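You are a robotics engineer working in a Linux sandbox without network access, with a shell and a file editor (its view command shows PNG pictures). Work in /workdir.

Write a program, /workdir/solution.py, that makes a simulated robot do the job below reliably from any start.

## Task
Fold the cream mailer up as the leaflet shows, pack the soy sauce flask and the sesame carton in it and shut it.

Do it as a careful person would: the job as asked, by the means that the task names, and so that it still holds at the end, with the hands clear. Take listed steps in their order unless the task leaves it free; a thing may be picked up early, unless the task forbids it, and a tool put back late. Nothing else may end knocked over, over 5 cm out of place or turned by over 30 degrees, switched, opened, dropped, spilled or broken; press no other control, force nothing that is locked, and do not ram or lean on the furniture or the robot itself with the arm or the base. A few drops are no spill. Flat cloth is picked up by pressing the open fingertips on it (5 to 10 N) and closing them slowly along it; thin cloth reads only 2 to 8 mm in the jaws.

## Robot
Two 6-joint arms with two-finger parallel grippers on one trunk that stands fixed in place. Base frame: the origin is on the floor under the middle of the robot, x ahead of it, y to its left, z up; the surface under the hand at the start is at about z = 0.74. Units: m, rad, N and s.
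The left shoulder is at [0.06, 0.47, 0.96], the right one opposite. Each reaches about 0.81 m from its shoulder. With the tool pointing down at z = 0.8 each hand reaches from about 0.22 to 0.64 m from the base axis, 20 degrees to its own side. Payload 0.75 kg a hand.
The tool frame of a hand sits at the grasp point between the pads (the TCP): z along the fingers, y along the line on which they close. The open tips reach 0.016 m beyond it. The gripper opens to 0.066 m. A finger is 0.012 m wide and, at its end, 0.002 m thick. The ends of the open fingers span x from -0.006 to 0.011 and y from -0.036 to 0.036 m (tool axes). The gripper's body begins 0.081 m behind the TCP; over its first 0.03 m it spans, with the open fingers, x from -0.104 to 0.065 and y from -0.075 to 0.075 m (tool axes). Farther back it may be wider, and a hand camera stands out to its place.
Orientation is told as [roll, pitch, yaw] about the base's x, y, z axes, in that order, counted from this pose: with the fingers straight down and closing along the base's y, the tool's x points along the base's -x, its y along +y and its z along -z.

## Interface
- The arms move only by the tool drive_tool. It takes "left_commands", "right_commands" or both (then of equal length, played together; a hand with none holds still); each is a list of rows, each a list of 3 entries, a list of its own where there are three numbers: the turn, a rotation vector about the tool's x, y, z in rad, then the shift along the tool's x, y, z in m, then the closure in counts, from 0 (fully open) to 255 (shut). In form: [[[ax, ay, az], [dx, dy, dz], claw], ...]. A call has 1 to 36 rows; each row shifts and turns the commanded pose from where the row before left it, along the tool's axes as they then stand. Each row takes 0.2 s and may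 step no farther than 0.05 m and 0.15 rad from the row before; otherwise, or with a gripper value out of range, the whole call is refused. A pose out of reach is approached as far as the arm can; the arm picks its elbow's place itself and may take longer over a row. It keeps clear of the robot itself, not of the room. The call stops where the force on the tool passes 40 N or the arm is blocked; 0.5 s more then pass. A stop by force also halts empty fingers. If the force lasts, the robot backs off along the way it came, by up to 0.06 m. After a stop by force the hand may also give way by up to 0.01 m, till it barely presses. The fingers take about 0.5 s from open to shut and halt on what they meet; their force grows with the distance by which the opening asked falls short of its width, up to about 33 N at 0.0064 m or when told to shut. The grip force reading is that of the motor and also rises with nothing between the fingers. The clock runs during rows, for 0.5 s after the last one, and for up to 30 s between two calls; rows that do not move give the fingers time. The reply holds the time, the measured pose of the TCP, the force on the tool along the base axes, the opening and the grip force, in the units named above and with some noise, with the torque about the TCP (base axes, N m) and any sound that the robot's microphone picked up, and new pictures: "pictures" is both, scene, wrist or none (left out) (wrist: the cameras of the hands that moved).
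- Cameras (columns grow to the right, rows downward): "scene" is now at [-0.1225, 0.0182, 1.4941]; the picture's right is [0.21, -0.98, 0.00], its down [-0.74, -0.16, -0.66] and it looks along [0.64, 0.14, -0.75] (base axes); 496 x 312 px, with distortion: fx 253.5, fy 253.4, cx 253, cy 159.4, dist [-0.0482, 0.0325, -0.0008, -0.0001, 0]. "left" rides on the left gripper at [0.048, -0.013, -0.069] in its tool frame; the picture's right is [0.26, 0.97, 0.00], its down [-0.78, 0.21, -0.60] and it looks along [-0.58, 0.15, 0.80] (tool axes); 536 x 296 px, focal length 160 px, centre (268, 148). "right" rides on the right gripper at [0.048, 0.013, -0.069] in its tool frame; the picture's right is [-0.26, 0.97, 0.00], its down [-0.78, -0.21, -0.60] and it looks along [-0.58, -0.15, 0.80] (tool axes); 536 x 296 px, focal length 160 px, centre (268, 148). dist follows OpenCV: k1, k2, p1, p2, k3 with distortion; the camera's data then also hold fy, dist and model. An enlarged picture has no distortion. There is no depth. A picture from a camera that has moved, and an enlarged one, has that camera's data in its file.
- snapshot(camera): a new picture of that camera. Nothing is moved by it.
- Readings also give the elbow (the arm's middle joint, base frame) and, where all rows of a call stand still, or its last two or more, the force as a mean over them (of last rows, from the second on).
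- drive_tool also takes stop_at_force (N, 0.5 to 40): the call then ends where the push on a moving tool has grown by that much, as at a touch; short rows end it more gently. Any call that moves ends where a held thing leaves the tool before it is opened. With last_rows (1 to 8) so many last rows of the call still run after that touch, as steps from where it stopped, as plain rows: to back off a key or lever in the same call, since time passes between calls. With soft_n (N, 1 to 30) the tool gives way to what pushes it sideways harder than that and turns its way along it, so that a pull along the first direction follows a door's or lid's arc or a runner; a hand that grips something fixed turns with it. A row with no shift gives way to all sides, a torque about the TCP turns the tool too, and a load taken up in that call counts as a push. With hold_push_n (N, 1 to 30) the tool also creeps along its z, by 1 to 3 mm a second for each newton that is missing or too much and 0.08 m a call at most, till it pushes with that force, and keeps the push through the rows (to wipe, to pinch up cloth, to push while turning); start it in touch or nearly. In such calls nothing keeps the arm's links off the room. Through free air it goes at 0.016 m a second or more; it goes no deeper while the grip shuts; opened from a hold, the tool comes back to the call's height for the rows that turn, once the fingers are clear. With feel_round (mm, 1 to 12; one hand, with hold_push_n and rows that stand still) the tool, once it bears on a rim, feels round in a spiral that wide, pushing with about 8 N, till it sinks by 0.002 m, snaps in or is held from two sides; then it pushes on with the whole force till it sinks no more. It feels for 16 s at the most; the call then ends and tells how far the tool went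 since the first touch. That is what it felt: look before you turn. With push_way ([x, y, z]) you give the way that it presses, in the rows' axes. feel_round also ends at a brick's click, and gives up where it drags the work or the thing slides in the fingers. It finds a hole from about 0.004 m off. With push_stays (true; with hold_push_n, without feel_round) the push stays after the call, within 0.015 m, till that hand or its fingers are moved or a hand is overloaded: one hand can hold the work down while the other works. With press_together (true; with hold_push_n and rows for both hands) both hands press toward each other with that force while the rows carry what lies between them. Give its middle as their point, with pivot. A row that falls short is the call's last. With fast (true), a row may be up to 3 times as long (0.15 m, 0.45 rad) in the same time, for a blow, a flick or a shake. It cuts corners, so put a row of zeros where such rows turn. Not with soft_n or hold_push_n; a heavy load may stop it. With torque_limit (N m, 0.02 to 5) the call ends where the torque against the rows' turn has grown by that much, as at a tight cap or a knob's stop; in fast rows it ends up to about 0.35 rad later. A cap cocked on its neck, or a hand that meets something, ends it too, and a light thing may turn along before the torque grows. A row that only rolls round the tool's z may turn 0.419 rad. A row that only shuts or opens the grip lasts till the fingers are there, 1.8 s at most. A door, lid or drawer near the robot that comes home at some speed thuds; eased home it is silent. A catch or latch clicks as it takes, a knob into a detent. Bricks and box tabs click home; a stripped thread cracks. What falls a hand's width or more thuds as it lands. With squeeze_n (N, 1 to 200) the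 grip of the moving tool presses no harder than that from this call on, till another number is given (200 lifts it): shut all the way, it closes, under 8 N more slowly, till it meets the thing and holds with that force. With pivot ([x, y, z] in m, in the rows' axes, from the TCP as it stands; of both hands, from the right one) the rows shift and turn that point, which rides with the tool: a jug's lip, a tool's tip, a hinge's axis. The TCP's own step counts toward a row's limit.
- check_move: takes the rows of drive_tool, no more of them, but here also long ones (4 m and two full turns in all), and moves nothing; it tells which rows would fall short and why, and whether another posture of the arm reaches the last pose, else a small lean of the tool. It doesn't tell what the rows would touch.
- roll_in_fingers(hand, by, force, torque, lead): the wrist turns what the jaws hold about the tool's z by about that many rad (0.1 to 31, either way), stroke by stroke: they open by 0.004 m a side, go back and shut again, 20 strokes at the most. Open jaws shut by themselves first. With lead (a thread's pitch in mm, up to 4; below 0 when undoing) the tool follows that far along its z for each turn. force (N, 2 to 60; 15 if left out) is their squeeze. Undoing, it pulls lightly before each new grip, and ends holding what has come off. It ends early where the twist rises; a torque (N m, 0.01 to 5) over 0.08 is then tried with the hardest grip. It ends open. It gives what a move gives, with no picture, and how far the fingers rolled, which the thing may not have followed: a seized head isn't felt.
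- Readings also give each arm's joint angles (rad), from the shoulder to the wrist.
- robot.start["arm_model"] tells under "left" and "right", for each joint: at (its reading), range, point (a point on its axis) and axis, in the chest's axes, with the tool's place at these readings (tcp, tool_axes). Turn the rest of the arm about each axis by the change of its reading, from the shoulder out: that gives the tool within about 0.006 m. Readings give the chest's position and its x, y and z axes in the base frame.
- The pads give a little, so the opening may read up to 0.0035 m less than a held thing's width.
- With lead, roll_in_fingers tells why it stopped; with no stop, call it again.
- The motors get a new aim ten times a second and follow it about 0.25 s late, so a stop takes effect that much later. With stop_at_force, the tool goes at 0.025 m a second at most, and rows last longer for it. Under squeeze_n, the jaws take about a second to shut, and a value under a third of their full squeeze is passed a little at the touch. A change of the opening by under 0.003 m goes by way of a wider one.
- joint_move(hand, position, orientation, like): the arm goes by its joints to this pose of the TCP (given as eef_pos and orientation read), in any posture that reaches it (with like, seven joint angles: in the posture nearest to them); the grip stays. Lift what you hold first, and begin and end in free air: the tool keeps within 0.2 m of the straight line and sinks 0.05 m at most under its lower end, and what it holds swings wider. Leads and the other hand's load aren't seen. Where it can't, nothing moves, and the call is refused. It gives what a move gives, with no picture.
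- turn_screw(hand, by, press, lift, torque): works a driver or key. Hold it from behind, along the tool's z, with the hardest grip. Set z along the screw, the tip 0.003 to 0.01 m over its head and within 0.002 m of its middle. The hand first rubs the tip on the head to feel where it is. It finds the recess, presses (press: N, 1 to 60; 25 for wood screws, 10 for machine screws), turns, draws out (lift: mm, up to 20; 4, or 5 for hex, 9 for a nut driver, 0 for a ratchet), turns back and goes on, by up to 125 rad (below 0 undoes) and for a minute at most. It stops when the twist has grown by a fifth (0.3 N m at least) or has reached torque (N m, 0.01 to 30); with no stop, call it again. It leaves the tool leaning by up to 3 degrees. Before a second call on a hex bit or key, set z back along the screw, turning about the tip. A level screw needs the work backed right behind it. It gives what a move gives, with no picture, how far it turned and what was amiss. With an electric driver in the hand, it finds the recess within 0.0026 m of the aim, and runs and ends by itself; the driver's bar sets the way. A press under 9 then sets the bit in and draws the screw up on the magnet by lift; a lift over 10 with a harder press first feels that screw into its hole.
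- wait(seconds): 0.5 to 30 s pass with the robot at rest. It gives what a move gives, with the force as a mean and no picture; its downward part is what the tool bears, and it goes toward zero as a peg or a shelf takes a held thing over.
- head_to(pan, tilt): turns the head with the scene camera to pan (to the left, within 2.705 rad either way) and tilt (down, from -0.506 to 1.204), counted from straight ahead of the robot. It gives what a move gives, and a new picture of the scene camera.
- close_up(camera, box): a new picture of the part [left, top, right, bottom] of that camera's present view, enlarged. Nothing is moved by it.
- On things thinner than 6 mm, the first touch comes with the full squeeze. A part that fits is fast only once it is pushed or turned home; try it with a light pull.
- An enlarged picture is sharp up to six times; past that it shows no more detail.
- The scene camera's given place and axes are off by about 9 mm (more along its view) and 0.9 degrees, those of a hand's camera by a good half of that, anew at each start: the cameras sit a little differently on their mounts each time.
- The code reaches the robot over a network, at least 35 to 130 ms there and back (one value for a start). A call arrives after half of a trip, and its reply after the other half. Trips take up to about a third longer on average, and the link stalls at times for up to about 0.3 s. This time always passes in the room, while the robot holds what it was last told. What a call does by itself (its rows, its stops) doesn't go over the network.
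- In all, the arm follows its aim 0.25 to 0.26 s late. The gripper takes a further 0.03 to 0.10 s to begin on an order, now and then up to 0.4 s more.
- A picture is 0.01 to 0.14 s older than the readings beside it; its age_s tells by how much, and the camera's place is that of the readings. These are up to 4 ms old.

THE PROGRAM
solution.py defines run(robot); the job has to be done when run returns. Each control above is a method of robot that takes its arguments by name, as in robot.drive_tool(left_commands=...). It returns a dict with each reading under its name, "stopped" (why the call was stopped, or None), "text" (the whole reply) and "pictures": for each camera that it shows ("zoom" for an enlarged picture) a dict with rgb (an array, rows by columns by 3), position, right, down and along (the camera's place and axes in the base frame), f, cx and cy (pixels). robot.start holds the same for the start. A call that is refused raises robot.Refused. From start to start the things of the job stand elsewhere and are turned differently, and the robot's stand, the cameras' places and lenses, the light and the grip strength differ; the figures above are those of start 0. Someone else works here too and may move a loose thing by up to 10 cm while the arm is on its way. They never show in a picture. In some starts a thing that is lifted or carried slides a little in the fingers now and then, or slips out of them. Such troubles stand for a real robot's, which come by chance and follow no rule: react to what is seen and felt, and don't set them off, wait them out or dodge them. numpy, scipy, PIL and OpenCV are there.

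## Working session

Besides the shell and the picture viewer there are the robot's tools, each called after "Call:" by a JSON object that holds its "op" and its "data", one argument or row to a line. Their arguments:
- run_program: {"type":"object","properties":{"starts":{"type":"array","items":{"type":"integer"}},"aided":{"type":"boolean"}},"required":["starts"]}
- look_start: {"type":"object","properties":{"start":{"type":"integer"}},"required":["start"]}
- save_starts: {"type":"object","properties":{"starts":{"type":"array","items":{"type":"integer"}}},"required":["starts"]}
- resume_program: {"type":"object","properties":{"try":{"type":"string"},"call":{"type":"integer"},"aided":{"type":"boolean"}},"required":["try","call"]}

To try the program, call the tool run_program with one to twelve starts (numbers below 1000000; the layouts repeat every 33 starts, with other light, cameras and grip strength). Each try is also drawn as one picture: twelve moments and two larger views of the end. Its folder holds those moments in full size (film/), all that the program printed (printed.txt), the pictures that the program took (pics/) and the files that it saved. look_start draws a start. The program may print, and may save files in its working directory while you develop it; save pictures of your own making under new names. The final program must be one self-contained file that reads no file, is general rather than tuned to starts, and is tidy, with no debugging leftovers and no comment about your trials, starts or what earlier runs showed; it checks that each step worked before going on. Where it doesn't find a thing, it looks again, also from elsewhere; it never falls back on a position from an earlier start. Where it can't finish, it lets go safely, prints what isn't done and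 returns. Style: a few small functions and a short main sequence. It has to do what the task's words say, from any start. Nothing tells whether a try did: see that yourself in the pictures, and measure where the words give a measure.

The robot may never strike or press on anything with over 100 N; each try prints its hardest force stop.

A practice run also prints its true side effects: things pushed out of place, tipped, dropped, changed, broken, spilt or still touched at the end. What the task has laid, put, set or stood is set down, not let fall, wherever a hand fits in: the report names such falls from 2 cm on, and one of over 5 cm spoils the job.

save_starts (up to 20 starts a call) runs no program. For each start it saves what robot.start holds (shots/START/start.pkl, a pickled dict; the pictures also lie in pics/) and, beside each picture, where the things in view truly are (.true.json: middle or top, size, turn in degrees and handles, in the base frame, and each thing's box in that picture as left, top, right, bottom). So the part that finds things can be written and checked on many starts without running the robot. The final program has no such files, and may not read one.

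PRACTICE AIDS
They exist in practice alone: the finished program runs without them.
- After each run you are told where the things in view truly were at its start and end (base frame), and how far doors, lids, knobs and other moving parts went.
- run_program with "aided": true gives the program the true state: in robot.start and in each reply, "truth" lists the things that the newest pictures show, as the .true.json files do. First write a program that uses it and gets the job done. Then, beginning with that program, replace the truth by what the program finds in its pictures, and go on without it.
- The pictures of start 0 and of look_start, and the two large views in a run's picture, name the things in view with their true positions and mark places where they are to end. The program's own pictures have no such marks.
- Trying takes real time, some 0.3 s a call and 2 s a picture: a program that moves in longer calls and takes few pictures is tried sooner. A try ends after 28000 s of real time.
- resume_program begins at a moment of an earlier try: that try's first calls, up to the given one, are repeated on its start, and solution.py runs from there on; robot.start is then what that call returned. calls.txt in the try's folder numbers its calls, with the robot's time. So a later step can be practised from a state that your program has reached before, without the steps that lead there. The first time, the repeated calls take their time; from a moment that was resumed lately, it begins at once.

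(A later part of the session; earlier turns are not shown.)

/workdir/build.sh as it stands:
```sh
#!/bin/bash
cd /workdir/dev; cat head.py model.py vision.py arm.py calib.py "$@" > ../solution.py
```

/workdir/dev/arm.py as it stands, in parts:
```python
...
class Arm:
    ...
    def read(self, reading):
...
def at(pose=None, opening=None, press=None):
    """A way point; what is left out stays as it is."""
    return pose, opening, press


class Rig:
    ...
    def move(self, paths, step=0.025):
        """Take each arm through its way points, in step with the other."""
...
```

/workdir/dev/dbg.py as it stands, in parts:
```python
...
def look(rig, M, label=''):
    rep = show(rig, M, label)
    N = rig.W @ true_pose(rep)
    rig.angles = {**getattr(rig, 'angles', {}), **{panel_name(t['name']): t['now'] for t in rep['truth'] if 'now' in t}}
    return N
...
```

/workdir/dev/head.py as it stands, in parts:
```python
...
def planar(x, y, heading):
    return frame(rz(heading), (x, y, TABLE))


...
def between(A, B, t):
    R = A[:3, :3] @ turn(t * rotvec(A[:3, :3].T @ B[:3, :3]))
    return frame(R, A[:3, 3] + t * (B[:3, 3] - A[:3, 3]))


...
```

```bash
cd /workdir; cat dev/fold.py dev/dbg.py dev/e12.py dev/w1.py
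```

```text
# ---------------------------------------------------------------- folding

AHEAD = np.array([1.0, 0.0, 0.0])


def straddle(x, crease, edge, opening, tilt):
    """The upright hand with its outer fingertip at a panel's left edge; a tilt above 0 turns both about the crease."""
    dip, rise = np.radians(min(tilt, 0)), np.radians(max(tilt, 0))
    inner = (x, edge - opening - crease, max(CARD, -opening * np.sin(dip)))
    return frame(rx(rise), (0, crease, 0)) @ frame(rx(dip), inner) @ tool((0, opening / 2, 0), -UP, -AHEAD)


def raise_edge(rig, M, x, dip):
    """Press on a flat left ear with one finger, squeeze its edge with the other and tilt it up."""
    arm, crease, edge, top = rig.left, 0.095, 0.1494, 54
    start = M @ straddle(x, crease, edge + 0.003, OPEN, dip)
    off = rig.touch(arm, start, [at(shifted(start, 0.07 * UP), OPEN)])
    M = shifted(M, off - 0.5 * M[:3, 1] * (off @ M[:3, 1]))
    rig.move({arm: [at(press=11), at(press=19)]})
    dip -= np.clip(np.degrees(np.arcsin(arm.pose[2, 1])) - dip, -1, 1)
    for tilt, opening in ((dip, 0.056), (dip + 1.8, 0.048)):
        rig.move({arm: [at(M @ straddle(x, crease, edge, opening, tilt), opening), at()]})
    rig.move({arm: [M @ straddle(x, crease, edge, opening, tilt) for tilt in np.linspace(3, top, 9)] + [at(press=14)] + [at()] * 6})
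    rig.move({arm: [at(opening=OPEN, press=0), backed(arm.aim, 0.02),
                    shifted(M @ straddle(x, crease, edge + 0.02, OPEN, top / 3), 0.07 * UP)]})


def lift(rig, M, end):
    for dip in (-2.4, -3.1, -1.7, -2.4, -3.8, -1.0):
        raise_edge(rig, M, 0.09 if end == 'back' else -0.09, dip)
        M = look(rig, M, 'raised')
        if rig.angles[f'left {end} ear'] > 18:
            return M
    raise Failed('an ear could not be raised')


def ear_pinch(end, wall, slant=40):
    """The left hand's pose on the left ear of the front or back wall, with the wall raised by this angle."""
    name, sign, slant = f'left {end} ear', 1 if end == 'back' else -1, np.radians(slant)
    ear = np.interp(wall, (0, 30, 90, 150), (47, 38, 3, -17))
    grip = tool((sign * 0.096, 0.128, CARD / 2), (-sign * np.sin(slant), -np.cos(slant), 0), sign * AHEAD if slant else -AHEAD)
    return folded({end: wall, name: ear})[name] @ grip


def backed(T, distance):
    return shifted(T, -distance * T[:3, 2])


def take_ear(rig, M, P):
    """Come in level, one finger under the raised ear, and pinch it."""
    outside = shifted(P, 0.045 * M[:3, 1])
    rig.move({rig.left: [at(shifted(outside, 0.05 * UP), 0.05), shifted(outside, 0.01 * UP), outside, P]})
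    show(rig, M, 'around'); print(rig.left.width)
    rig.move({rig.left: [at(opening=SHUT), at(), at()]})
    show(rig, M, 'pinched'); print(rig.left.width)
    assert rig.left.width > 0.0012


def leave_ear(rig, M):
    outside = shifted(rig.left.aim, 0.045 * M[:3, 1])
    rig.move({rig.left: [at(opening=0.045), outside, shifted(outside, 0.04 * UP)]})


def lid_grip(wall, lid):
    return folded({'back': wall, 'lid': lid})['lid'] @ tool((0.19, -0.064, CARD / 2), (-0.17, 1, 0), -AHEAD)


def take_lid(rig, M, wall):
    grip = M @ lid_grip(wall, 0)
    rig.move({rig.right: [at(shifted(backed(grip, 0.1), 0.03 * UP), OPEN), backed(grip, 0.09), grip, at(opening=SHUT), at(), at()]})
    show(rig, M, 'lid'); print(rig.right.width)
    rig.move({rig.right: [at(press=6)] + [M @ lid_grip(wall + t * (90 - wall), -12 * t) for t in (0.33, 0.67, 1)]})


def nudge_front(rig, M):
    def tips(x, z):
        return M @ tool((x, 0.05, z), lean(20, -90), -AHEAD)
    rig.move({rig.left: [at(tips(-0.105, 0.13), SHUT), tips(-0.105, 0.05), tips(-0.085, 0.048), tips(-0.066, 0.048), at(), at()]})
    show(rig, M, 'nudged')
    rig.move({rig.left: [tips(-0.08, 0.05), tips(-0.09, 0.06), tips(-0.09, 0.13)]})


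def ear_push(side, end, wall, angle):
    """The pose of the shut fingertips behind an ear that stands at this angle."""
    s, t, name = SIDES[side], 1 if end == 'back' else -1, f'{side} {end} ear'
    radius = np.interp(angle, (-28, 90), (0.046, 0.038))
    bearing = np.interp(angle, (0, 140), (93, 78) if end == 'back' else (80, 90))
    point = apply(folded({end: wall, name: angle})[name], (t * 0.083, s * (0.095 + radius), -0.004))
    return tool(point, lean(57, -s * bearing), -AHEAD)


def fold_ear(rig, arm, M, end, wall):
    start = M @ ear_push(arm.name, end, wall, -28)
    out = arm.side * M[:3, 1]
    rig.move({arm: [at(shifted(start, 0.04 * out + 0.07 * UP), SHUT), shifted(start, 0.03 * out + 0.01 * UP), start] +
              [M @ ear_push(arm.name, end, wall, angle) for angle in range(-10, 141, 15)]})
    show(rig, M, end + ' ear')
    rig.robot.wait(seconds=3)
    rig.move({arm: [M @ ear_push(arm.name, end, wall, angle) for angle in (120, 95, 70)] + [shifted(M @ ear_push(arm.name, end, wall, 70), 0.05 * out + 0.07 * UP)]})


def tilted(M, side, degrees):
    """The mailer tipped about the floor's other edge, so that this side is in the air."""
    pivot = np.array([0, -SIDES[side] * 0.0982, 0])
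    R = rx(SIDES[side] * np.radians(degrees))
    return M @ frame(R, pivot - R @ pivot)


def panel_grip(side, outer, top, inner, slant=np.radians(14)):
    s = SIDES[side]
    grip = tool((-0.018, s * 0.208, CARD / 2), (np.sin(slant), -s * np.cos(slant), 0), -AHEAD)
    return folded({side + ' outer': outer, side + ' top': top, side + ' inner': inner})[side + ' inner'] @ grip


def raise_side(rig, arm, holder, M, goal):
    side, hold = arm.name, np.linalg.inv(M) @ holder.aim
    grip = tilted(M, side, 10) @ panel_grip(side, 0, 0, 20)
    ready = shifted(grip, -0.005 * UP)
    outside = shifted(ready, 0.06 * arm.side * M[:3, 1])
    rig.move({holder: [at(press=0)] + [tilted(M, side, angle) @ hold for angle in (3, 6, 10)],
              arm: [at(shifted(outside, 0.1 * UP), OPEN), at(), at(), outside]})
    show(rig, M, 'tilted')
    rig.move({arm: [ready, at(grip, SHUT), at(), at()]})
    show(rig, M, 'pinched'); print(arm.width)
    steps = np.linspace(0.1, 1, 10)
    boxes = [tilted(between(M, goal, t), side, 10 * max(0, 1 - 1.5 * t)) for t in steps]
    rig.move({holder: [box @ hold for box in boxes] + [at(press=5)],
              arm: [box @ panel_grip(side, 90 * t, 8 * t, 20 - 8 * t) for box, t in zip(boxes, steps)]})
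    show(rig, goal, 'stage 1')
    rig.robot.wait(seconds=3)
    rig.move({arm: [goal @ panel_grip(side, outer, 5, 10) for outer in (80, 70, 60, 52)] + [at(opening=0.04)]})
    rig.move({arm: [backed(arm.aim, 0.05)]})
    return look(rig, goal, 'let go')


def roll_grip(side, outer, fold, depth=0.035, slant=np.radians(14)):
    """The jaws astride the side wall's top, with the outer wall raised and the inner one folded by these angles."""
    s = SIDES[side]
    panels = folded({side + ' outer': outer, side + ' top': fold / 2, side + ' inner': fold / 2})
    a = apply(panels[side + ' outer'], (-0.026, s * (0.1653 - depth), 0))
    b = apply(panels[side + ' inner'], (-0.026, s * (0.1722 + depth), 0))
    tilt = min(np.arctan2(b[2] - a[2], s * (a[1] - b[1])), np.radians(65))
    opening = min(np.linalg.norm(b - a), OPEN)
    hand = tool((0, s * opening / 2, 0), lean(np.degrees(slant), 0), -AHEAD)
    return frame(rx(-s * tilt), b) @ hand, opening


import pickle, time
np.set_printoptions(precision=4, suppress=True, linewidth=200)
LOG = []
def short(n):
    return n[13:].replace('left ', 'L').replace('right ', 'R').replace(' wall', '').replace('wall ', '').replace('front ear', 'fe').replace('back ear', 'be').replace('lid wing', 'wing')
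def truth_of(rep):
    s = ''
    for t in rep.get('truth', []):
        if 'now' in t and abs(t['now']) > 4.9: s += ' %s=%.0f' % (short(t['name']), t['now'])
        if t['name'] == 'cream mailer': s += ' @%d,%d,%d %d/%d' % (*np.round(1000 * np.array(t['centre'])), t['yaw'] + 90, t['tilt'])
    return s
def show(rig, mailer, label='', r=0.2, top=0.2):
    pts = apply(mailer, [(x, y, z) for x in (-0.1, 0.1) for y in (-r, r) for z in (0, top)])
    wide = rig.scene
    pixels = wide.project(pts)
    low, high = pixels.min(0), pixels.max(0)
    size = np.minimum(wide.size * max(((high - low) / wide.size).max(), 1 / 6), wide.size)
    low = np.clip((low + high - size) / 2, 0, wide.size - size)
    rep = rig.robot.close_up(camera='scene', box=np.r_[low, low + size].astype(int).tolist())
    inv = np.linalg.inv(mailer)
    print(len(LOG), label, '|', truth_of(rep), '| L', (1000 * (inv @ rig.left.pose)[:3, 3]).round().astype(int), 'R', (1000 * (inv @ rig.right.pose)[:3, 3]).round().astype(int), *sounds(rig))
    LOG.append(dict(label=label, cam=Camera(rep['pictures']['zoom'], wide.pose).__dict__, M=mailer, truth=rep.get('truth'),
                    hands=[(a.pose, a.width, a.side) for a in rig.arms]))
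    pickle.dump(LOG, open('log.pkl', 'wb'))
    return rep
def sounds(rig):
    return [l for l in rig.reply['text'].split('\n') if l.strip() and 'f, cx and cy' not in l and not l.startswith(('t:', 'left_', 'right_', 'chest', 'head', 'left joints', 'right joints'))]
def setup(robot):
    rig = Rig(robot)
    for arm in rig.arms: park(rig, arm)
    mailer = find_blank(rig)
    for arm in rig.arms:
        calibrate(rig, arm, mailer); park(rig, arm)
    return rig, mailer
def dump(rig, mailer, name='state.pkl', **more):
    print('STATE', name, 't', rig.reply['t'])
    pickle.dump(dict(arms=[a.__dict__ for a in rig.arms], scene=rig.scene.__dict__, mailer=mailer, **more), open(name, 'wb'))
def restore(robot, blob):
    import base64, zlib
    d = pickle.loads(zlib.decompress(base64.b64decode(blob)))
    rig = Rig.__new__(Rig); rig.robot = robot; rig.reply = robot.start
    rig.left, rig.right = Arm.__new__(Arm), Arm.__new__(Arm); rig.arms = (rig.left, rig.right)
    for a, s in zip(rig.arms, d['arms']): a.__dict__.update(s)
    for a in rig.arms:
        if not hasattr(a, 'opening'): a.opening, a.press = OPEN, 0.0
    rig.scene = Camera.__new__(Camera); rig.scene.__dict__.update(d['scene'])
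    return rig, d['mailer'], d

DATA = []
_note = Rig.note
def note(self, reply):
    _note(self, reply)
    for a in self.arms: DATA.append((a.name, a.command.copy(), a.q.copy(), a.force, reply[a.name + '_torque'], a.press, a.lead.copy()))
    pickle.dump(DATA, open('data.pkl', 'wb'))
    return reply
Rig.note = note
PIV = {'cream mailer': (0, 0), 'cream mailer front wall': (-0.059, 0), 'cream mailer back wall': (0.059, 0), 'cream mailer left outer wall': (0, 0.0982), 'cream mailer right outer wall': (0, -0.0982)}
def true_pose(rep):
    th = {t['name']: t for t in rep['truth']}
    a = np.array([PIV[n] for n in PIV if n in th]); b = np.array([th[n].get('pivot', th[n]['centre'])[:2] for n in PIV if n in th])
    a0, b0 = a - a.mean(0), b - b.mean(0)
    h = np.arctan2((a0[:, 0] * b0[:, 1] - a0[:, 1] * b0[:, 0]).sum(), (a0 * b0).sum())
    if len(a) < 3: h = np.radians(th['cream mailer']['yaw'] + 90)
    return planar(*(b.mean(0) - rz(h)[:2, :2] @ a.mean(0)), h)
def look(rig, M, label=''):
    rep = show(rig, M, label)
    N = rig.W @ true_pose(rep)
    rig.angles = {**getattr(rig, 'angles', {}), **{panel_name(t['name']): t['now'] for t in rep['truth'] if 'now' in t}}
    return N
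def panel_name(n):
    return n[13:].replace('wall top', 'top').replace(' wall', '').replace('lid wing', 'wing').replace('tuck flap', 'flap')
def run(robot):
    rig, M, d = restore(robot, BLOB)
    rig.W = d['W']
    L, R = rig.left, rig.right
    for a in rig.arms: a.read(robot.start)
    rig.angles = {'back': 70, 'front': 73}
    M = look(rig, M, 'start')
    rig.move({R: [at(press=0), shifted(R.aim, 0.05 * UP), shifted(R.aim, 0.12 * UP)]})
    take_lid(rig, M, 70)
    M = look(rig, M, 'held')
    nudge_front(rig, M)
    M = look(rig, M, 'released')
    M = raise_side(rig, L, R, M, M)
    dump(rig, M, 'stage1.pkl', W=rig.W)
    def G(*a):
        T, o = roll_grip('left', *a); return at(M @ T, o)
    rig.move({L: [at(shifted(G(45, 20)[0], 0.04 * M[:3, 1] + 0.02 * UP), OPEN), G(45, 20)]}); show(rig, M, 'touch')
    rig.move({L: [G(a, f) for a, f in ((55, 25), (65, 30), (75, 35), (80, 40), (84, 50))]}); show(rig, M, '50')
    rig.move({L: [G(84, f) for f in range(60, 101, 10)]}); show(rig, M, '100')
    for f in (120, 135, 150, 160, 170):
        rig.move({L: [G(86, f - 5), G(86, f)]}); show(rig, M, str(f)); print(L.width, L.opening, L.force)
        if np.linalg.norm(L.force) > 25: return
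    rig.move({L: [G(90, 180), at(opening=SHUT), at(), at()]}); show(rig, M, '180'); print(L.width)
    dump(rig, M, W=rig.W)
    rig.move({L: [at(opening=0.04), at()]}); show(rig, M, 'open')
def swing(rig, M, end, goal):
    L = rig.left
    take_ear(rig, M, M @ ear_pinch(end, 0))
    rig.move({L: [M @ ear_pinch(end, a) for a in range(10, 61, 10)] + [between(M, goal, t) @ ear_pinch(end, 60 + 30 * t) for t in np.linspace(0.1, 1, 10)]}); M = goal; show(rig, M, '90')
    rig.move({L: [M @ ear_pinch(end, a) for a in range(96, 151, 6)]}); show(rig, M, '140')
    rig.robot.wait(seconds=6)
    rig.move({L: [M @ ear_pinch(end, a) for a in range(140, 89, -10)]}); show(rig, M, '90')
    leave_ear(rig, M)
    return look(rig, M, 'released')
def walls(rig, M):
    L, R = rig.left, rig.right
    rig.jump(L, shifted(M @ straddle(0.09, 0.095, 0.155, OPEN, 0), 0.1 * UP))
    M = lift(rig, M, 'back')
    take_ear(rig, M, M @ ear_pinch('back', 0, 0))
    goal = planar(0.335, 0.14, np.radians(15))
    rig.move({L: [between(M, goal, t) @ ear_pinch('back', 0, 0) for t in np.linspace(0.2, 1, 5)]})
    leave_ear(rig, goal)
    M = look(rig, goal, 'carried')
    M = swing(rig, M, 'back', planar(0.44, 0.18, np.radians(-15)))
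    rig.move({L: [shifted(M @ straddle(-0.06, 0.095, 0.245, OPEN, 0), 0.1 * UP)]})
    M = lift(rig, M, 'front')
    M = swing(rig, M, 'front', planar(0.41, 0.2, np.radians(-5)))
    return M
```

```bash
cd /workdir; cat dev/vision.py dev/calib.py dev/dry.py dev/geo.py v.py dev/blob.py
```

```text
# ---------------------------------------------------------------- cameras

class Camera:
    """A picture with the pose and lens that it was taken with."""

    def __init__(self, picture, pose=None):
        self.rgb = picture['rgb']
        self.size = np.array(self.rgb.shape[1::-1])
        self.focal = np.array([picture['f'], picture.get('fy', picture['f'])])
        self.centre = np.array([picture['cx'], picture['cy']])
        self.dist = picture.get('dist')
        axes = np.column_stack([picture['right'], picture['down'], picture['along']])
        self.pose = frame(Rotation.from_matrix(axes).as_matrix(), picture['position']) if pose is None else pose

    def project(self, points, pose=None):
        pose = self.pose if pose is None else pose
        d = (np.asarray(points, float) - pose[:3, 3]) @ pose[:3, :3]
        xy = d[..., :2] / np.maximum(d[..., 2:], 0.01)
        if self.dist is not None:
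            r2 = np.minimum((xy ** 2).sum(-1, keepdims=True), 3)
            xy = xy * (1 + self.dist[0] * r2 + self.dist[1] * r2 ** 2)
        return xy * self.focal + self.centre

    def sees(self, pixels, margin=3):
        return np.all((pixels > margin) & (pixels < self.size - 1 - margin), -1)

    def sample(self, pixels):
        return cv2.remap(self.rgb.astype(np.float32), np.float32(pixels), None, cv2.INTER_LINEAR)


def find_edges(camera, pose, points, tangents, outward, reach):
    """Where the card's bright edge lies near each model point: pixels, their normals, and which were found."""
    pixels = camera.project(points, pose)
    along = camera.project(points + 0.001 * tangents, pose) - pixels
    normals = along[:, ::-1] * (-1, 1) / np.maximum(np.linalg.norm(along, axis=1, keepdims=True), 1e-9)
    normals *= np.sign(((camera.project(points + 0.001 * outward, pose) - pixels) * normals).sum(1, keepdims=True))
    steps = np.arange(-reach - 3, reach + 3.01, 0.5)
    colours = camera.sample(pixels[:, None] + steps[None, :, None] * normals[:, None])
    drop = cv2.GaussianBlur(colours[:, :-2, 2] - colours[:, 2:, 2], (5, 1), 1.0)
    k, i = drop[:, 5:-5].argmax(1) + 5, np.arange(len(points))
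    before, peak, after = drop[i, k - 1], drop[i, k], drop[i, k + 1]
    offset = steps[k + 1] + 0.5 * np.clip(0.5 * (before - after) / np.minimum(before - 2 * peak + after, -1e-6), -1, 1)
    found = pixels + offset[:, None] * normals
    beyond = colours[i, np.minimum(k + 7, len(steps) - 1)].max(1)
    return found, normals, (peak > 10) & (beyond > 45) & camera.sees(found)


def flat_rim(T):
    """The flat blank's edge points, their tangents and outward normals, for the mailer pose T."""
    points = apply(T, [(*p, CARD) for _, p, _ in RIM])
    outward = np.array([(*n, 0) for _, _, n in RIM]) @ T[:3, :3].T
    return points, np.cross(UP, outward), outward


def fit_rim(cameras, model, x, spread, reaches):
    """Adjust the parameters x so that the model's edges lie on those in the pictures.

    model(x) gives, for each picture, the camera's pose and the edge points, tangents and normals.
    Returns x and, for each picture, how many points fit."""
    origin = np.array(x, float)
    for reach in reaches:
        found = [find_edges(c, *m, reach) for c, m in zip(cameras, model(x))]

        def misses(x):
            return [((c.project(m[1][ok], m[0]) - pixels[ok]) * normals[ok]).sum(1)
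                    for c, m, (pixels, normals, ok) in zip(cameras, model(x), found)]

        def costs(x):
            miss = np.concatenate(misses(x)) / (reach / 5)
            return np.r_[np.sign(miss) * np.sqrt(np.log1p(miss ** 2)), (x - origin) / spread]

        x = least_squares(costs, x, x_scale=spread, max_nfev=8).x
    return x, [int((np.abs(m) < 0.8).sum()) for m in misses(x)]


def nudged(pose, x):
    return frame(turn(x[3:6]) @ pose[:3, :3], pose[:3, 3] + x[:3])


def locate_camera(camera, mailer):
    """The pose of a hand camera that sees the flat blank, and how many edge points fit it."""
    rim, best = flat_rim(mailer), (0, camera.pose)
    for guess in np.r_[np.zeros((1, 3)), 0.06 * np.eye(3), -0.06 * np.eye(3)]:
        x, (count,) = fit_rim([camera], lambda x: [(nudged(camera.pose, x), *rim)], np.r_[0, 0, 0, guess],
                              np.array([0.01] * 3 + [0.04] * 3), (20, 12, 8, 5, 3, 2))
        if count > best[0]:
            best = count, nudged(camera.pose, x)
    return best


# ---------------------------------------------------------------- finding the blank, calibrating

def top_view(camera, corner, size, pixel, height):
    """The picture laid out on a level plane: rows run along x, columns along y, from `corner`."""
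    x, y = np.meshgrid(*(c + np.arange(0, s, pixel) for c, s in zip(corner, size)), indexing='ij')
    pixels = camera.project(np.dstack([x, y, np.full_like(x, height)]))
    return camera.sample(pixels), camera.sees(pixels, 0)


def search_blank(camera, pixel=0.004, radius=0.34):
    """The flat blank's best rough pose in a wide picture."""
    corner = np.array([-0.2, -0.8])
    view, seen = top_view(camera, corner, (1.3, 1.7), pixel, TABLE + CARD)
    bright = np.log(np.maximum(view[..., 2], 0.45 * np.percentile(view[seen][:, 2], 97)))
    best = -np.inf, None
    for heading in np.radians(np.arange(-90, 91, 2)):
        points, _, outward = flat_rim(planar(radius, radius, heading))
        kernel = np.zeros((int(2 * radius / pixel),) * 2, np.float32)
        for sign in (1, -1):
            np.add.at(kernel, tuple(np.round((points - sign * 0.006 * outward)[:, :2] / pixel).astype(int).T), sign)
        score = cv2.matchTemplate(np.float32(bright), kernel, cv2.TM_CCORR)
        if score.max() > best[0]:
            best = score.max(), planar(*(corner + radius + pixel * np.array(np.unravel_index(score.argmax(), score.shape))), heading)
    return best[1]


def heading_of(T):
    return np.arctan2(T[1, 0], T[0, 0])


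def zoom(rig, name, wide, points, margin=4):
    """An enlarged picture of the points, by the camera that took `wide`."""
    pixels = wide.project(points)
    low, high = pixels.min(0) - margin, pixels.max(0) + margin
    size = np.minimum(wide.size * max(((high - low) / wide.size).max(), 1 / 6), wide.size)
    low = np.clip((low + high - size) / 2, 0, wide.size - size)
    return Camera(rig.robot.close_up(camera=name, box=np.r_[low, low + size].astype(int).tolist())['pictures']['zoom'], wide.pose)


def find_blank(rig):
    """Aim the head at the blank and find its pose. It then serves to correct the scene camera's tilt and height."""
    wide = Camera(rig.robot.snapshot(camera='scene')['pictures']['scene'])
    mailer = search_blank(wide)
    d = mailer[:3, 3] - (0, 0.1, 0) - wide.pose[:3, 3]
    wide = Camera(rig.robot.head_to(pan=float(np.arctan2(d[1], d[0])), tilt=float(np.arctan2(-d[2], np.hypot(d[0], d[1]))))['pictures']['scene'])
    mailer = search_blank(wide)
    x, _ = fit_rim([wide], lambda x: [(wide.pose, *flat_rim(planar(*x)))], np.r_[mailer[:2, 3], heading_of(mailer)],
                   np.array([0.01, 0.01, 0.03]), (5, 3, 2))
    mailer = planar(*x)
    rim = flat_rim(mailer)
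    close = zoom(rig, 'scene', wide, rim[0])
    x, (count,) = fit_rim([close], lambda x: [(nudged(wide.pose, x), *rim)], np.zeros(6), np.array([0.01] * 3 + [0.02] * 3), (8, 5, 3, 2))
    print('blank', mailer[:2, 3], np.degrees(heading_of(mailer)), count, x)
    if count < 0.5 * len(RIM):
        raise Failed('the flat mailer was not found')
    wide.pose = nudged(wide.pose, x)
    rig.scene = wide
    return mailer


def viewpoints(arm, mailer):
    """Varied poses from which the hand's camera sees the blank."""
    centre = mailer[:3, 3]
    toward = unit((centre - arm.shoulder) * (1, 1, 0))
    across = np.cross(UP, toward)
    for lean, sway, roll, height in ((0.1, 0, 0, 0.10), (0.2, 0.5, -1.2, 0.07), (0.0, -0.5, 1.2, 0.07), (0.5, 0.45, 1.5, 0.07),
                                     (0.5, -0.45, -1.5, 0.07), (-0.2, 0, 0.7, 0.13), (0.35, 0, -0.5, 0.06)):
        along = unit(np.tan(lean) * toward + np.tan(sway) * across - UP)
        T = tool(centre + height * UP + 0.04 * toward, along, rz(roll) @ -toward)
        while not arm.postures(shifted(T, 0.03 * toward)):
            T = shifted(T, -0.01 * toward)
        yield T


def calibrate(rig, arm, mailer):
    """Find the arm's joint zeros and its camera's seat from pictures of the flat blank."""
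    views = []
    for T in viewpoints(arm, mailer):
        rig.jump(arm, T, max(arm.postures(T), key=lambda q: q[4]))
        camera = Camera(rig.robot.snapshot(camera=arm.name)['pictures'][arm.name])
        count, pose = locate_camera(camera, mailer)
        print(arm.name, np.degrees(arm.q).round(), count)
        if count > 60:
            views.append((arm.q, camera, pose))
    if len(views) < 4:
        raise Failed(f'the {arm.name} hand does not see the mailer')
    spread = np.r_[np.radians([1.5, 1, 1, 4, 2, 4]), [0.01] * 3, [0.004] * 3, [0.01] * 3]

    def costs(errors):
        misses = [np.linalg.inv(pose) @ arm.camera_at(q, errors) for q, _, pose in views]
        return np.concatenate([np.r_[m[:3, 3] / 0.0006, rotvec(m[:3, :3]) / 0.003] for m in misses] + [errors / spread])

    fit = least_squares(costs, np.zeros(15), x_scale=spread, loss='soft_l1')
    arm.errors = fit.x
    arm.aim = arm.pose
    print(np.degrees(fit.x[:6]), fit.x[6:12] * 1000, np.degrees(fit.x[12:]), np.sqrt(np.mean(fit.fun[:-15] ** 2)))


def park(rig, arm):
    T = tool((0.30, 0.45 * arm.side, 1.0), -UP, (-1, 0, 0))
    rig.jump(arm, T, max(arm.postures(T), key=lambda q: q[4]))

"offline dry run of solution.py: kinematics only.  python3 dev/dry.py"
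import sys,pickle,json,glob,itertools
import numpy as np
src=open('/workdir/solution.py').read()
exec(src)
TRACE=[]; CLOCK=[0.0]; TAG=['']
_row=Arm.row
def row(self,T,o,p):
    r=_row(self,T,o,p)
    if np.linalg.norm(r[0])>0.15 or np.linalg.norm(r[1])>0.05: print('!! long row',TAG[0],self.name,np.linalg.norm(r[0]),np.linalg.norm(r[1]))
    q=self.posture(T,self.command)
    if TRACE and TRACE[-1][0]==self.name and np.abs(q-TRACE[-1][3]).max()>0.45: print('!! fast joint',TAG[0],self.name,np.degrees(q).round())
    TRACE.append((self.name,T,o,q,TAG[0])); return r
Arm.row=row
def play(self,rows,**kw):
    n=max(len(r) for r in rows.values()); CLOCK[0]+=0.2*n+0.6*np.ceil(n/36)
    for a in rows: a.q=a.posture(a.aim,a.command); a.width=a.opening+0.003
Rig.play=play
def jump(self,arm,T,posture=None):
    arm.q=arm.posture(T,arm.q) if posture is None else posture; arm.command=arm.q; arm.aim=T; CLOCK[0]+=2.5
Rig.jump=jump
class Fake:
    start={'t':0,'text':''}
    def close_up(self,**k): return None
    def wait(self,seconds): CLOCK[0]+=seconds
def show(rig,M,label='',**k):
    TAG[0]=label; print('  %.0fs'%CLOCK[0],label,*[np.degrees(a.q).round().astype(int) for a in rig.arms]); return None
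def look(rig,M,label=''):
    show(rig,M,label); rig.angles={n:80 for n in PANELS}; return M
def true_pose(rep): return np.eye(4)
def dump(*a,**k): pass
Arm.read=lambda s,r:None
run(Fake())
print('time',CLOCK[0])
corners=np.array(list(itertools.product((-0.028,0.028),(-0.075,0.075),(-0.097,-0.125)))+list(itertools.product((-0.104,),(-0.024,0.024),(-0.1,-0.15)))+list(itertools.product((0.065,),(-0.03,0.03),(-0.083,-0.115)))+list(itertools.product((-0.035,0.035),(-0.035,0.035),(-0.24,))))
seen=set()
for n,T,o,q,tag in TRACE:
    P=apply(T,corners)
    if P[:,2].min()<TABLE+0.006 and (tag,n,'t') not in seen: seen.add((tag,n,'t')); print('!! table',tag,n,P[:,2].min()-TABLE)
    if ((P[:,0]<0.19)&(P[:,2]<0.845)).any() and (tag,n,'p') not in seen: seen.add((tag,n,'p')); print('!! platform',tag,n)
exec(open('/workdir/dev/lib.py').read())
from scipy.spatial import ConvexHull
import itertools
def box(x,y,z): return np.array(list(itertools.product(x,y,z)),float)
def pieces(width, side=1):
    P={}
    for n,s in (('f+',1),('f-',-1)):
        w=width/2
        P[n]=np.array([(x,s*(w+d),0) for x in(-0.006,0.006) for d in(0,0.002)]+[(x,s*(w+d),-0.09) for x in(-0.026,0.026) for d in(0,0.036)])
    P['rail']=box((-0.028,0.028),(-0.075,0.075),(-0.097,-0.125))
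    P['motor']=box((-0.03,0.03),(-0.035,0.035),(-0.125,-0.24))
    P['d405']=box((-0.104,-0.028),(-0.024,0.024),(-0.10,-0.15))
    P['cam']=box((0.028,0.065),(-0.013*side-0.016,-0.013*side+0.016),(-0.083,-0.115))
    return P
_c={}
def hulls(width,side):
    k=(round(width,3),side)
    if k not in _c: _c[k]={n:(p,np.unique(ConvexHull(p).equations.round(6),axis=0)) for n,p in pieces(*k).items()}
    return _c[k]
GRID={}
for n,(_,_,_,o) in PANELS.items():
    o=np.array(o); lo,hi=o.min(0),o.max(0)
    g=[(x,y) for x in np.arange(lo[0],hi[0],0.005) for y in np.arange(lo[1],hi[1],0.005) if within(o,(x,y))]
    for a,b in zip(o,np.roll(o,-1,0)):
        g+=[a+t*(b-a) for t in np.linspace(0,1,2+int(np.linalg.norm(b-a)/0.003))]
    GRID[n]=np.c_[np.array(g),np.full(len(g),CARD/2)]
def clear(T,width,angles,side=1,limit=0.008):
    "T in mailer frame -> {(piece,panel): mm} under limit"
    F=folded(angles); inv=np.linalg.inv(T); out={}
    for pn,(p,eq) in hulls(width,side).items():
        z=apply(T,p)[:,2].min()
        if z<limit: out[pn+'/table']=round(z*1000)
        for n,g in GRID.items():
            q=apply(inv@F[n],g); d=(q@eq[:,:3].T+eq[:,3]).max(1).min()-CARD/2
            if d<limit: out[pn+'/'+n]=round(d*1000)
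    return out
def render(angles,hands,eye=(-0.5,0.45,0.5),at=(0,0.03,0.06),f=700,size=(420,340),label=''):
    z=unit(np.array(at)-eye); x=unit(np.cross(z,UP)); y=np.cross(z,x); R=np.c_[x,y,z]
    W,H=size; img=np.full((H,W,3),(110,140,170),np.uint8); zb=np.full((H,W),9.0)
    uu,vv=np.meshgrid((np.arange(W)-W/2)/f,(np.arange(H)-H/2)/f)
    def poly(P,col,edge=True):
        d=(P-eye)@R; uv=np.round(d[:,:2]/d[:,2:]*f+(W/2,H/2)).astype(np.int32)
        n=sum(np.cross(d[i]-d[0],d[i+1]-d[0]) for i in range(1,len(d)-1)); n=unit(n)
        m=np.zeros((H,W),np.uint8); cv2.fillPoly(m,[uv],1)
        if edge: cv2.polylines(m,[uv],True,2)
        dep=(n@d[0])/(n[0]*uu+n[1]*vv+n[2]+1e-9); dep=np.clip(dep,d[:,2].min(),d[:,2].max())
        ok=(m>0)&(dep<zb); zb[ok]=dep[ok]
        img[ok]=np.array(col)*(0.55+0.45*abs(n@unit((0.3,0.6,0.7)))); img[ok&(m==2)]=40
    F=folded(angles)
    for n,p in PANELS.items(): poly(apply(F[n],[(*q,CARD/2) for q in p[3]]),(215,240,250))
    for T,w,side in hands:
        for pn,p in pieces(w,side).items():
            h=ConvexHull(p)
            for s in h.simplices: poly(apply(T,p[s]),(200,120,90) if side>0 else (90,120,220),False)
    cv2.putText(img,label,(3,14),0,0.45,(0,0,0),1)
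    return img
def sheet(ims,cols=3,out='/tmp/a.png'):
    ims=list(ims)+[ims[0]*0]*(-len(ims)%cols)
    cv2.imwrite(out,np.vstack([np.hstack(ims[i:i+cols]) for i in range(0,len(ims),cols)]))
def overlay(img,cam,T,w,side,col=(0,255,0)):
    for pn,p in pieces(w,side).items():
        uv=cam.project(apply(T,p)); cv2.polylines(img,[cv2.convexHull(np.int32(np.round(uv)))],True,col,1)
"view log pictures of the last (or given) run: v.py [run] [o] idx..."
import sys,os
exec(open('/workdir/dev/geo.py').read())
a=sys.argv[1:]
run=a.pop(0) if a and a[0].startswith('runs') else max(glob.glob('/workdir/runs/*'),key=os.path.getmtime)
ov=bool(a and a[0]=='o' and a.pop(0))
LOG=pickle.load(open(run+'/log.pkl','rb'))
ims=[]
for i in (map(int,a) if a else range(len(LOG))):
    e=LOG[i]; cam=Camera.__new__(Camera); cam.__dict__.update(e['cam']); img=cam.rgb[...,::-1].copy()
    if ov:
        for h in e['hands']: overlay(img,cam,*h)
    cv2.putText(img,f"{i} {e['label']}",(3,14),0,0.5,(0,0,255),1); ims.append(img)
sheet(ims,3 if len(ims)>4 else 2)
import sys,pickle,base64,zlib
d=pickle.load(open(sys.argv[1],'rb')); d['scene']['rgb']=None
open('/workdir/dev/state.py','w').write('BLOB=%r\n'%base64.b64encode(zlib.compress(pickle.dumps(d))).decode())
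```

View /workdir/start0/pics/000_scene.png

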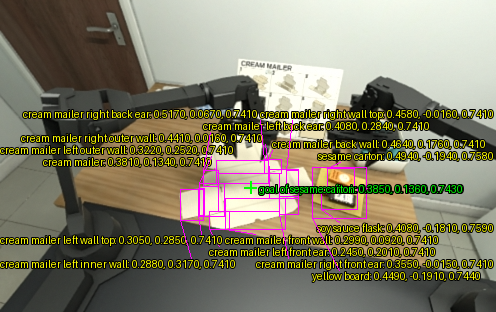

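```bash
cd /workdir; python3 - <<'E'
s=open('dev/e12.py').read()
s=s.replace("""    rig.move({R: [at(press=0), shifted""","""    goal = planar(0.375, 0.18, np.radians(-13)); hold = np.linalg.inv(M) @ R.aim
    rig.move({R: [between(M, goal, t) @ hold for t in np.linspace(0.2, 1, 5)]})
    M = look(rig, goal, 'dragged')
    rig.move({R: [at(press=0), shifted""")
open('dev/e12.py','w').write(s)
E
./build.sh fold.py dbg.py state.py e12.py; python3 dev/dry.py
```

```text
  0s start [ 13  16 134 -70  57  63] [ 50  49  74  24  39 -46]
  2s dragged [ 13  16 134 -70  57  63] [ 58  40  94  18  25 -25]
  9s lid [ 13  16 134 -70  57  63] [  45   51   79  131   43 -118]
0.003
  11s held [ 13  16 134 -70  57  63] [  49   48   85  138   41 -132]
  14s nudged [-29  15 130 -36  33  14] [  49   48   85  138   41 -132]
  16s released [-30  -2 131 -27  46   1] [  49   48   85  138   41 -132]
  20s tilted [ 25  36 114 -57  74  70] [  47   50   91  146   56 -141]
  22s pinched [ 17  32 122 -65  68  72] [  47   50   91  146   56 -141]
0.003
  26s stage 1 [-47  12 119  30  51 -51] [  49   48   85  138   41 -132]
  33s let go [ -3  -1 131 -37  44  33] [  49   48   85  138   41 -132]
  36s touch [ 16  36 124 -69  70  76] [  49   48   85  138   41 -132]
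  37s 50 [  2  31 132 -83  65  78] [  49   48   85  138   41 -132]
  39s 100 [ -8  22 135 -82  45  72] [  49   48   85  138   41 -132]
  40s 120 [-14  18 136 -77  32  63] [  49   48   85  138   41 -132]
0.04749807621135332 0.044498076211353314 [ 0.7 -0.7 -4.5]
  41s 135 [-19  16 135 -68  25  53] [  49   48   85  138   41 -132]
0.039459478863090175 0.03645947886309017 [ 0.7 -0.7 -4.5]
  42s 150 [-23  15 135 -53  18  36] [  49   48   85  138   41 -132]
0.0309151106360437 0.0279151106360437 [ 0.7 -0.7 -4.5]
  43s 160 [-26  15 134 -37  16  19] [  49   48   85  138   41 -132]
0.025009795695721735 0.022009795695721736 [ 0.7 -0.7 -4.5]
  44s 170 [-29  15 133 -18  15  -1] [  49   48   85  138   41 -132]
0.01898948608661129 0.01598948608661129 [ 0.7 -0.7 -4.5]
  46s 180 [-35  16 131  13  19 -33] [  49   48   85  138   41 -132]
0.003
  47s open [-35  16 131  13  19 -33] [  49   48   85  138   41 -132]
time 46.80000000000001
```

Call:
{"op": "resume_program", "data": {
  "try": "034_start1",
  "call": 100,
  "aided": true
}}

```text
start 1: the program crashed; ended at 223 s after 31 calls; force stops 0; side effects: mailer lid is still touched; mailer left side is still touched; mailer left inner is still touched; picture: runs/040_start1/film.png
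truly, at the start (base frame, m): cream mailer middle [0.362, 0.128, 0.741], turned -91.0 degrees; soy sauce flask middle [0.405, -0.341, 0.759], turned 124.0 degrees; cream mailer inside top [0.366, 0.128, 0.743], turned -91.0 degrees; sesame carton middle [0.357, -0.268, 0.758], turned 117.0 degrees; cream mailer front wall middle [0.269, 0.129, 0.741], turned to 0.0 degrees (shut 90.0, open 0.0); cream mailer right outer wall middle [0.36, -0.004, 0.741], turned to -0.0 degrees (shut 90.0, open 0.0); cream mailer back wall middle [0.454, 0.127, 0.741], turned to -0.0 degrees (shut 90.0, open 0.0); cream mailer right front ear middle [0.269, 0.008, 0.741], turned to -0.0 degrees (shut 90.0, open 0.0); cream mailer right wall top middle [0.36, -0.041, 0.741], turned to 0.0 degrees (shut 90.0, open 0.0); cream mailer right back ear middle [0.452, 0.006, 0.741], turned to 0.0 degrees (shut 90.0, open 0.0); cream mailer left outer wall middle [0.363, 0.26, 0.741], turned to -0.0 degrees (shut 90.0, open 0.0); cream mailer left front ear middle [0.272, 0.25, 0.741], turned to -0.0 degrees (shut 90.0, open 0.0); yellow board middle [0.384, -0.304, 0.744], turned 121.0 degrees; cream mailer left back ear middle [0.454, 0.249, 0.741], turned to 0.0 degrees (shut 90.0, open 0.0); cream mailer right inner wall middle [0.36, -0.077, 0.741], turned to 0.0 degrees (shut 90.0, open 0.0); cream mailer left wall top middle [0.363, 0.297, 0.741], turned to 0.0 degrees (shut 90.0, open 0.0)
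truly, at the end (base frame, m): cream mailer middle [0.392, 0.165, 0.745], turned -101.0 degrees; soy sauce flask middle [0.405, -0.341, 0.759], turned 124.0 degrees; cream mailer inside top [0.395, 0.165, 0.747], turned -101.0 degrees; sesame carton middle [0.357, -0.268, 0.758], turned 117.0 degrees; cream mailer left front ear middle [0.372, 0.27, 0.779], turned to 83.8 degrees (shut 90.0, open 0.0); cream mailer right lid wing middle [0.45, 0.044, 0.872], turned to 0.9 degrees (shut 90.0, open 0.0); cream mailer left wall top middle [0.417, 0.288, 0.807], turned to 18.4 degrees (shut 90.0, open 0.0); cream mailer left outer wall middle [0.414, 0.275, 0.773], turned to 68.7 degrees (shut 90.0, open 0.0); cream mailer left inner wall middle [0.417, 0.289, 0.843], turned to 3.3 degrees (shut 90.0, open 0.0); cream mailer lid middle [0.472, 0.153, 0.867], turned to -0.9 degrees (shut 90.0, open 0.0); cream mailer left back ear middle [0.449, 0.254, 0.778], turned to 84.4 degrees (shut 90.0, open 0.0); cream mailer tuck flap middle [0.489, 0.153, 0.953], turned to -0.0 degrees (shut 90.0, open 0.0); cream mailer front wall middle [0.328, 0.179, 0.778], turned to 78.7 degrees (shut 90.0, open 0.0); cream mailer right back ear middle [0.431, 0.035, 0.781], turned to -0.8 degrees (shut 90.0, open 0.0); cream mailer back wall middle [0.455, 0.154, 0.778], turned to 80.3 degrees (shut 90.0, open 0.0); cream mailer left lid wing middle [0.494, 0.263, 0.864], turned to 0.3 degrees (shut 90.0, open 0.0)
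truly, parts that move: cream mailer front wall turns from 90 (shut) to 0 (open) degrees: 0 at the start, 0 to 92.3 on the way, 78.7 at the end; cream mailer right outer wall turns from 90 (shut) to 0 (open) degrees: -0 at the start, -0 to 2.3 on the way, 0.7 at the end; cream mailer back wall turns from 90 (shut) to 0 (open) degrees: -0 at the start, -0 to 80.3 on the way, 80.3 at the end; cream mailer right front ear turns from 90 (shut) to 0 (open) degrees: -0 at the start, -1.1 to -0 on the way, -1.1 at the end; cream mailer right wall top turns from 90 (shut) to 0 (open) degrees: 0 at the start, -0.3 to 3.8 on the way, 3.8 at the end; cream mailer right back ear turns from 90 (shut) to 0 (open) degrees: 0 at the start, -0.9 to 0 on the way, -0.8 at the end; cream mailer left outer wall turns from 90 (shut) to 0 (open) degrees: -0 at the start, -0 to 71.9 on the way, 68.7 at the end; cream mailer left front ear turns from 90 (shut) to 0 (open) degrees: -0 at the start, -0 to 85.4 on the way, 83.8 at the end
0 start |  @407,203,742 -3/0 Lfe=80 Lbe=76 | L [-28 164 104] R [  -1 -190    3]
1 dragged |  @392,180,741 -13/0 Lfe=80 Lbe=76 | L [-26 182 104] R [  20 -195    4]
2 lid |  @388,181,742 -13/0 Lfe=80 back=69 Lbe=76 | L [-47 181 106] R [101 -62 126]
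0.0017
3 held |  @388,180,742 -14/0 Lfe=80 back=75 Lbe=76 | L [-47 181 106] R [ 84 -64 131]
4 nudged |  @390,180,742 -15/0 front=92 Lfe=80 Lbe=76 back=76 | L [-67  51  49] R [ 88 -61 131]
5 released |  @389,180,742 -15/0 front=84 back=76 Lfe=80 Lbe=76 | L [-89  51 133] R [ 88 -62 131]
6 tilted |  @376,171,758 -13/7 back=78 | L [-17 260  63] R [ 77 -85 141]
7 pinched |  @375,171,758 -12/7 Linner=8 Ltop=8 Louter=6 back=77 Lfe=80 Lbe=76 | L [-22 198  69] R [ 77 -85 141]
0.0017
8 stage 1 |  @380,173,744 -12/1 Linner=11 Ltop=31 Lfe=85 Louter=72 Lbe=84 back=77 front=81 | L [-14  93 115] R [ 82 -62 135]
9 let go |  @378,176,744 -12/1 Ltop=15 back=77 Louter=37 Lfe=80 Lbe=76 | L [-29 177 141] R [ 79 -60 136]
STATE stage1.pkl t 214.9
10 touch |  @378,176,744 -12/1 Ltop=15 Louter=37 Lfe=80 Lbe=76 back=77 | L [-29 178  58] R [ 86 -57 136]
11 50 |  @394,155,744 -7/1 Ltop=15 Lfe=80 Louter=44 Lbe=76 back=80 front=81 | L [-19 116  77] R [108 -66 136]
12 100 |  @390,165,745 -11/2 Lfe=84 Ltop=11 Louter=68 Lbe=84 front=79 back=79 | L [-26  89  56] R [ 98 -62 138]
13 120 |  @388,167,745 -11/2 Lfe=85 Ltop=18 Louter=72 Lbe=85 front=79 back=79 | L [-27  88  49] R [ 96 -61 138]
0.0444 0.044498076211353314 [ 0.9  1.5 -3.2]
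Traceback (most recent call last):
  File "solution.py", line 788, in run
    rig.move({L: [G(86, f - 5), G(86, f)]}); show(rig, M, str(f)); print(L.width, L.opening, L.force)
    ~~~~~~~~^^^^^^^^^^^^^^^^^^^^^^^^^^^^^^^
  File "solution.py", line 434, in move
    self.play(rows)
    ~~~~~~~~~^^^^^^
  File "solution.py", line 419, in play
    raise Failed('a move was stopped: ' + str(self.reply['stopped']))
<run_path>.Failed: a move was stopped: stopped in row 2 (left hand): the held thing left the tool; the commanded pose is now the measured one
```

```bash
cd /workdir; python3 v.py 3 6 7 8 9 10 11 12 13
```

```text
(no output)
```

View /tmp/a.png

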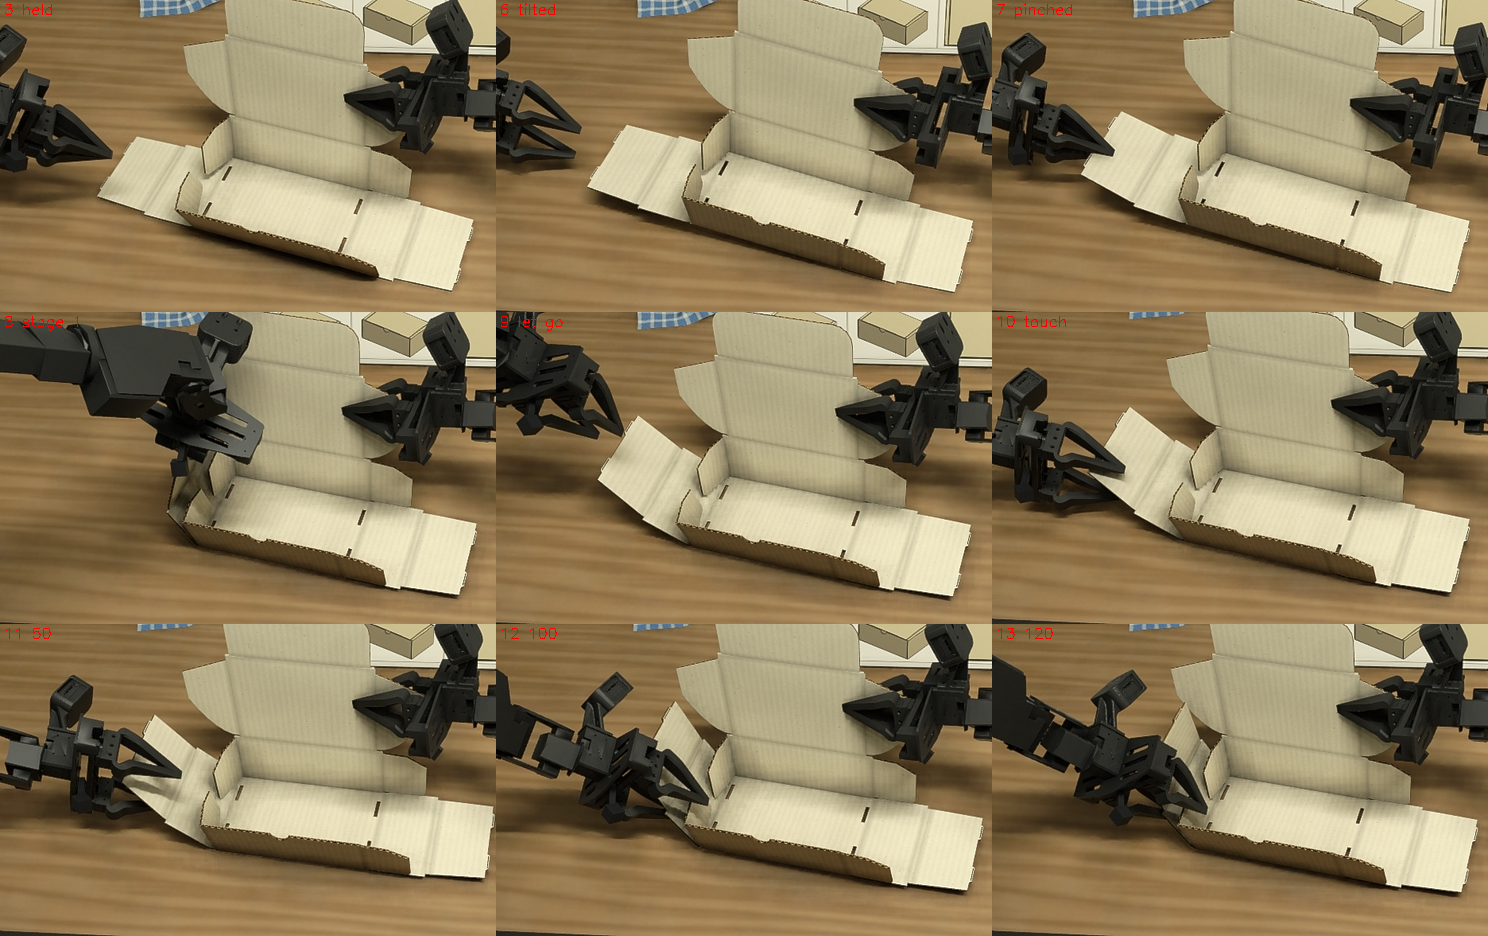

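```bash
cd /workdir; cat runs/040_start1/calls.txt | cut -c1-110 | tail -36; ls runs/040_start1
```

```text
96 176.8 s drive_tool
97 176.8 s close_up
98 180.4 s wait
99 182.4 s drive_tool
100 179.3 s close_up
101 179.4 s close_up
102 181.0 s drive_tool
103 181.1 s close_up
104 183.4 s drive_tool
105 189.3 s drive_tool
106 189.3 s close_up
107 190.7 s drive_tool
108 190.8 s close_up
109 194.6 s drive_tool
110 194.6 s close_up
111 196.2 s drive_tool
112 196.3 s close_up
113 200.4 s drive_tool
114 200.4 s close_up
115 202.2 s drive_tool
116 202.2 s close_up
117 207.3 s drive_tool
118 207.4 s close_up
119 210.9 s wait
120 213.8 s drive_tool
121 214.9 s drive_tool
122 215.0 s close_up
123 217.6 s drive_tool
124 217.6 s close_up
125 219.2 s drive_tool
126 219.3 s close_up
127 220.9 s drive_tool
128 220.9 s close_up
129 222.1 s drive_tool
130 222.2 s close_up
131 223.3 s drive_tool
calls.txt
data.pkl
film
film.png
log.pkl
pics
printed.txt
solution.py
stage1.pkl
```

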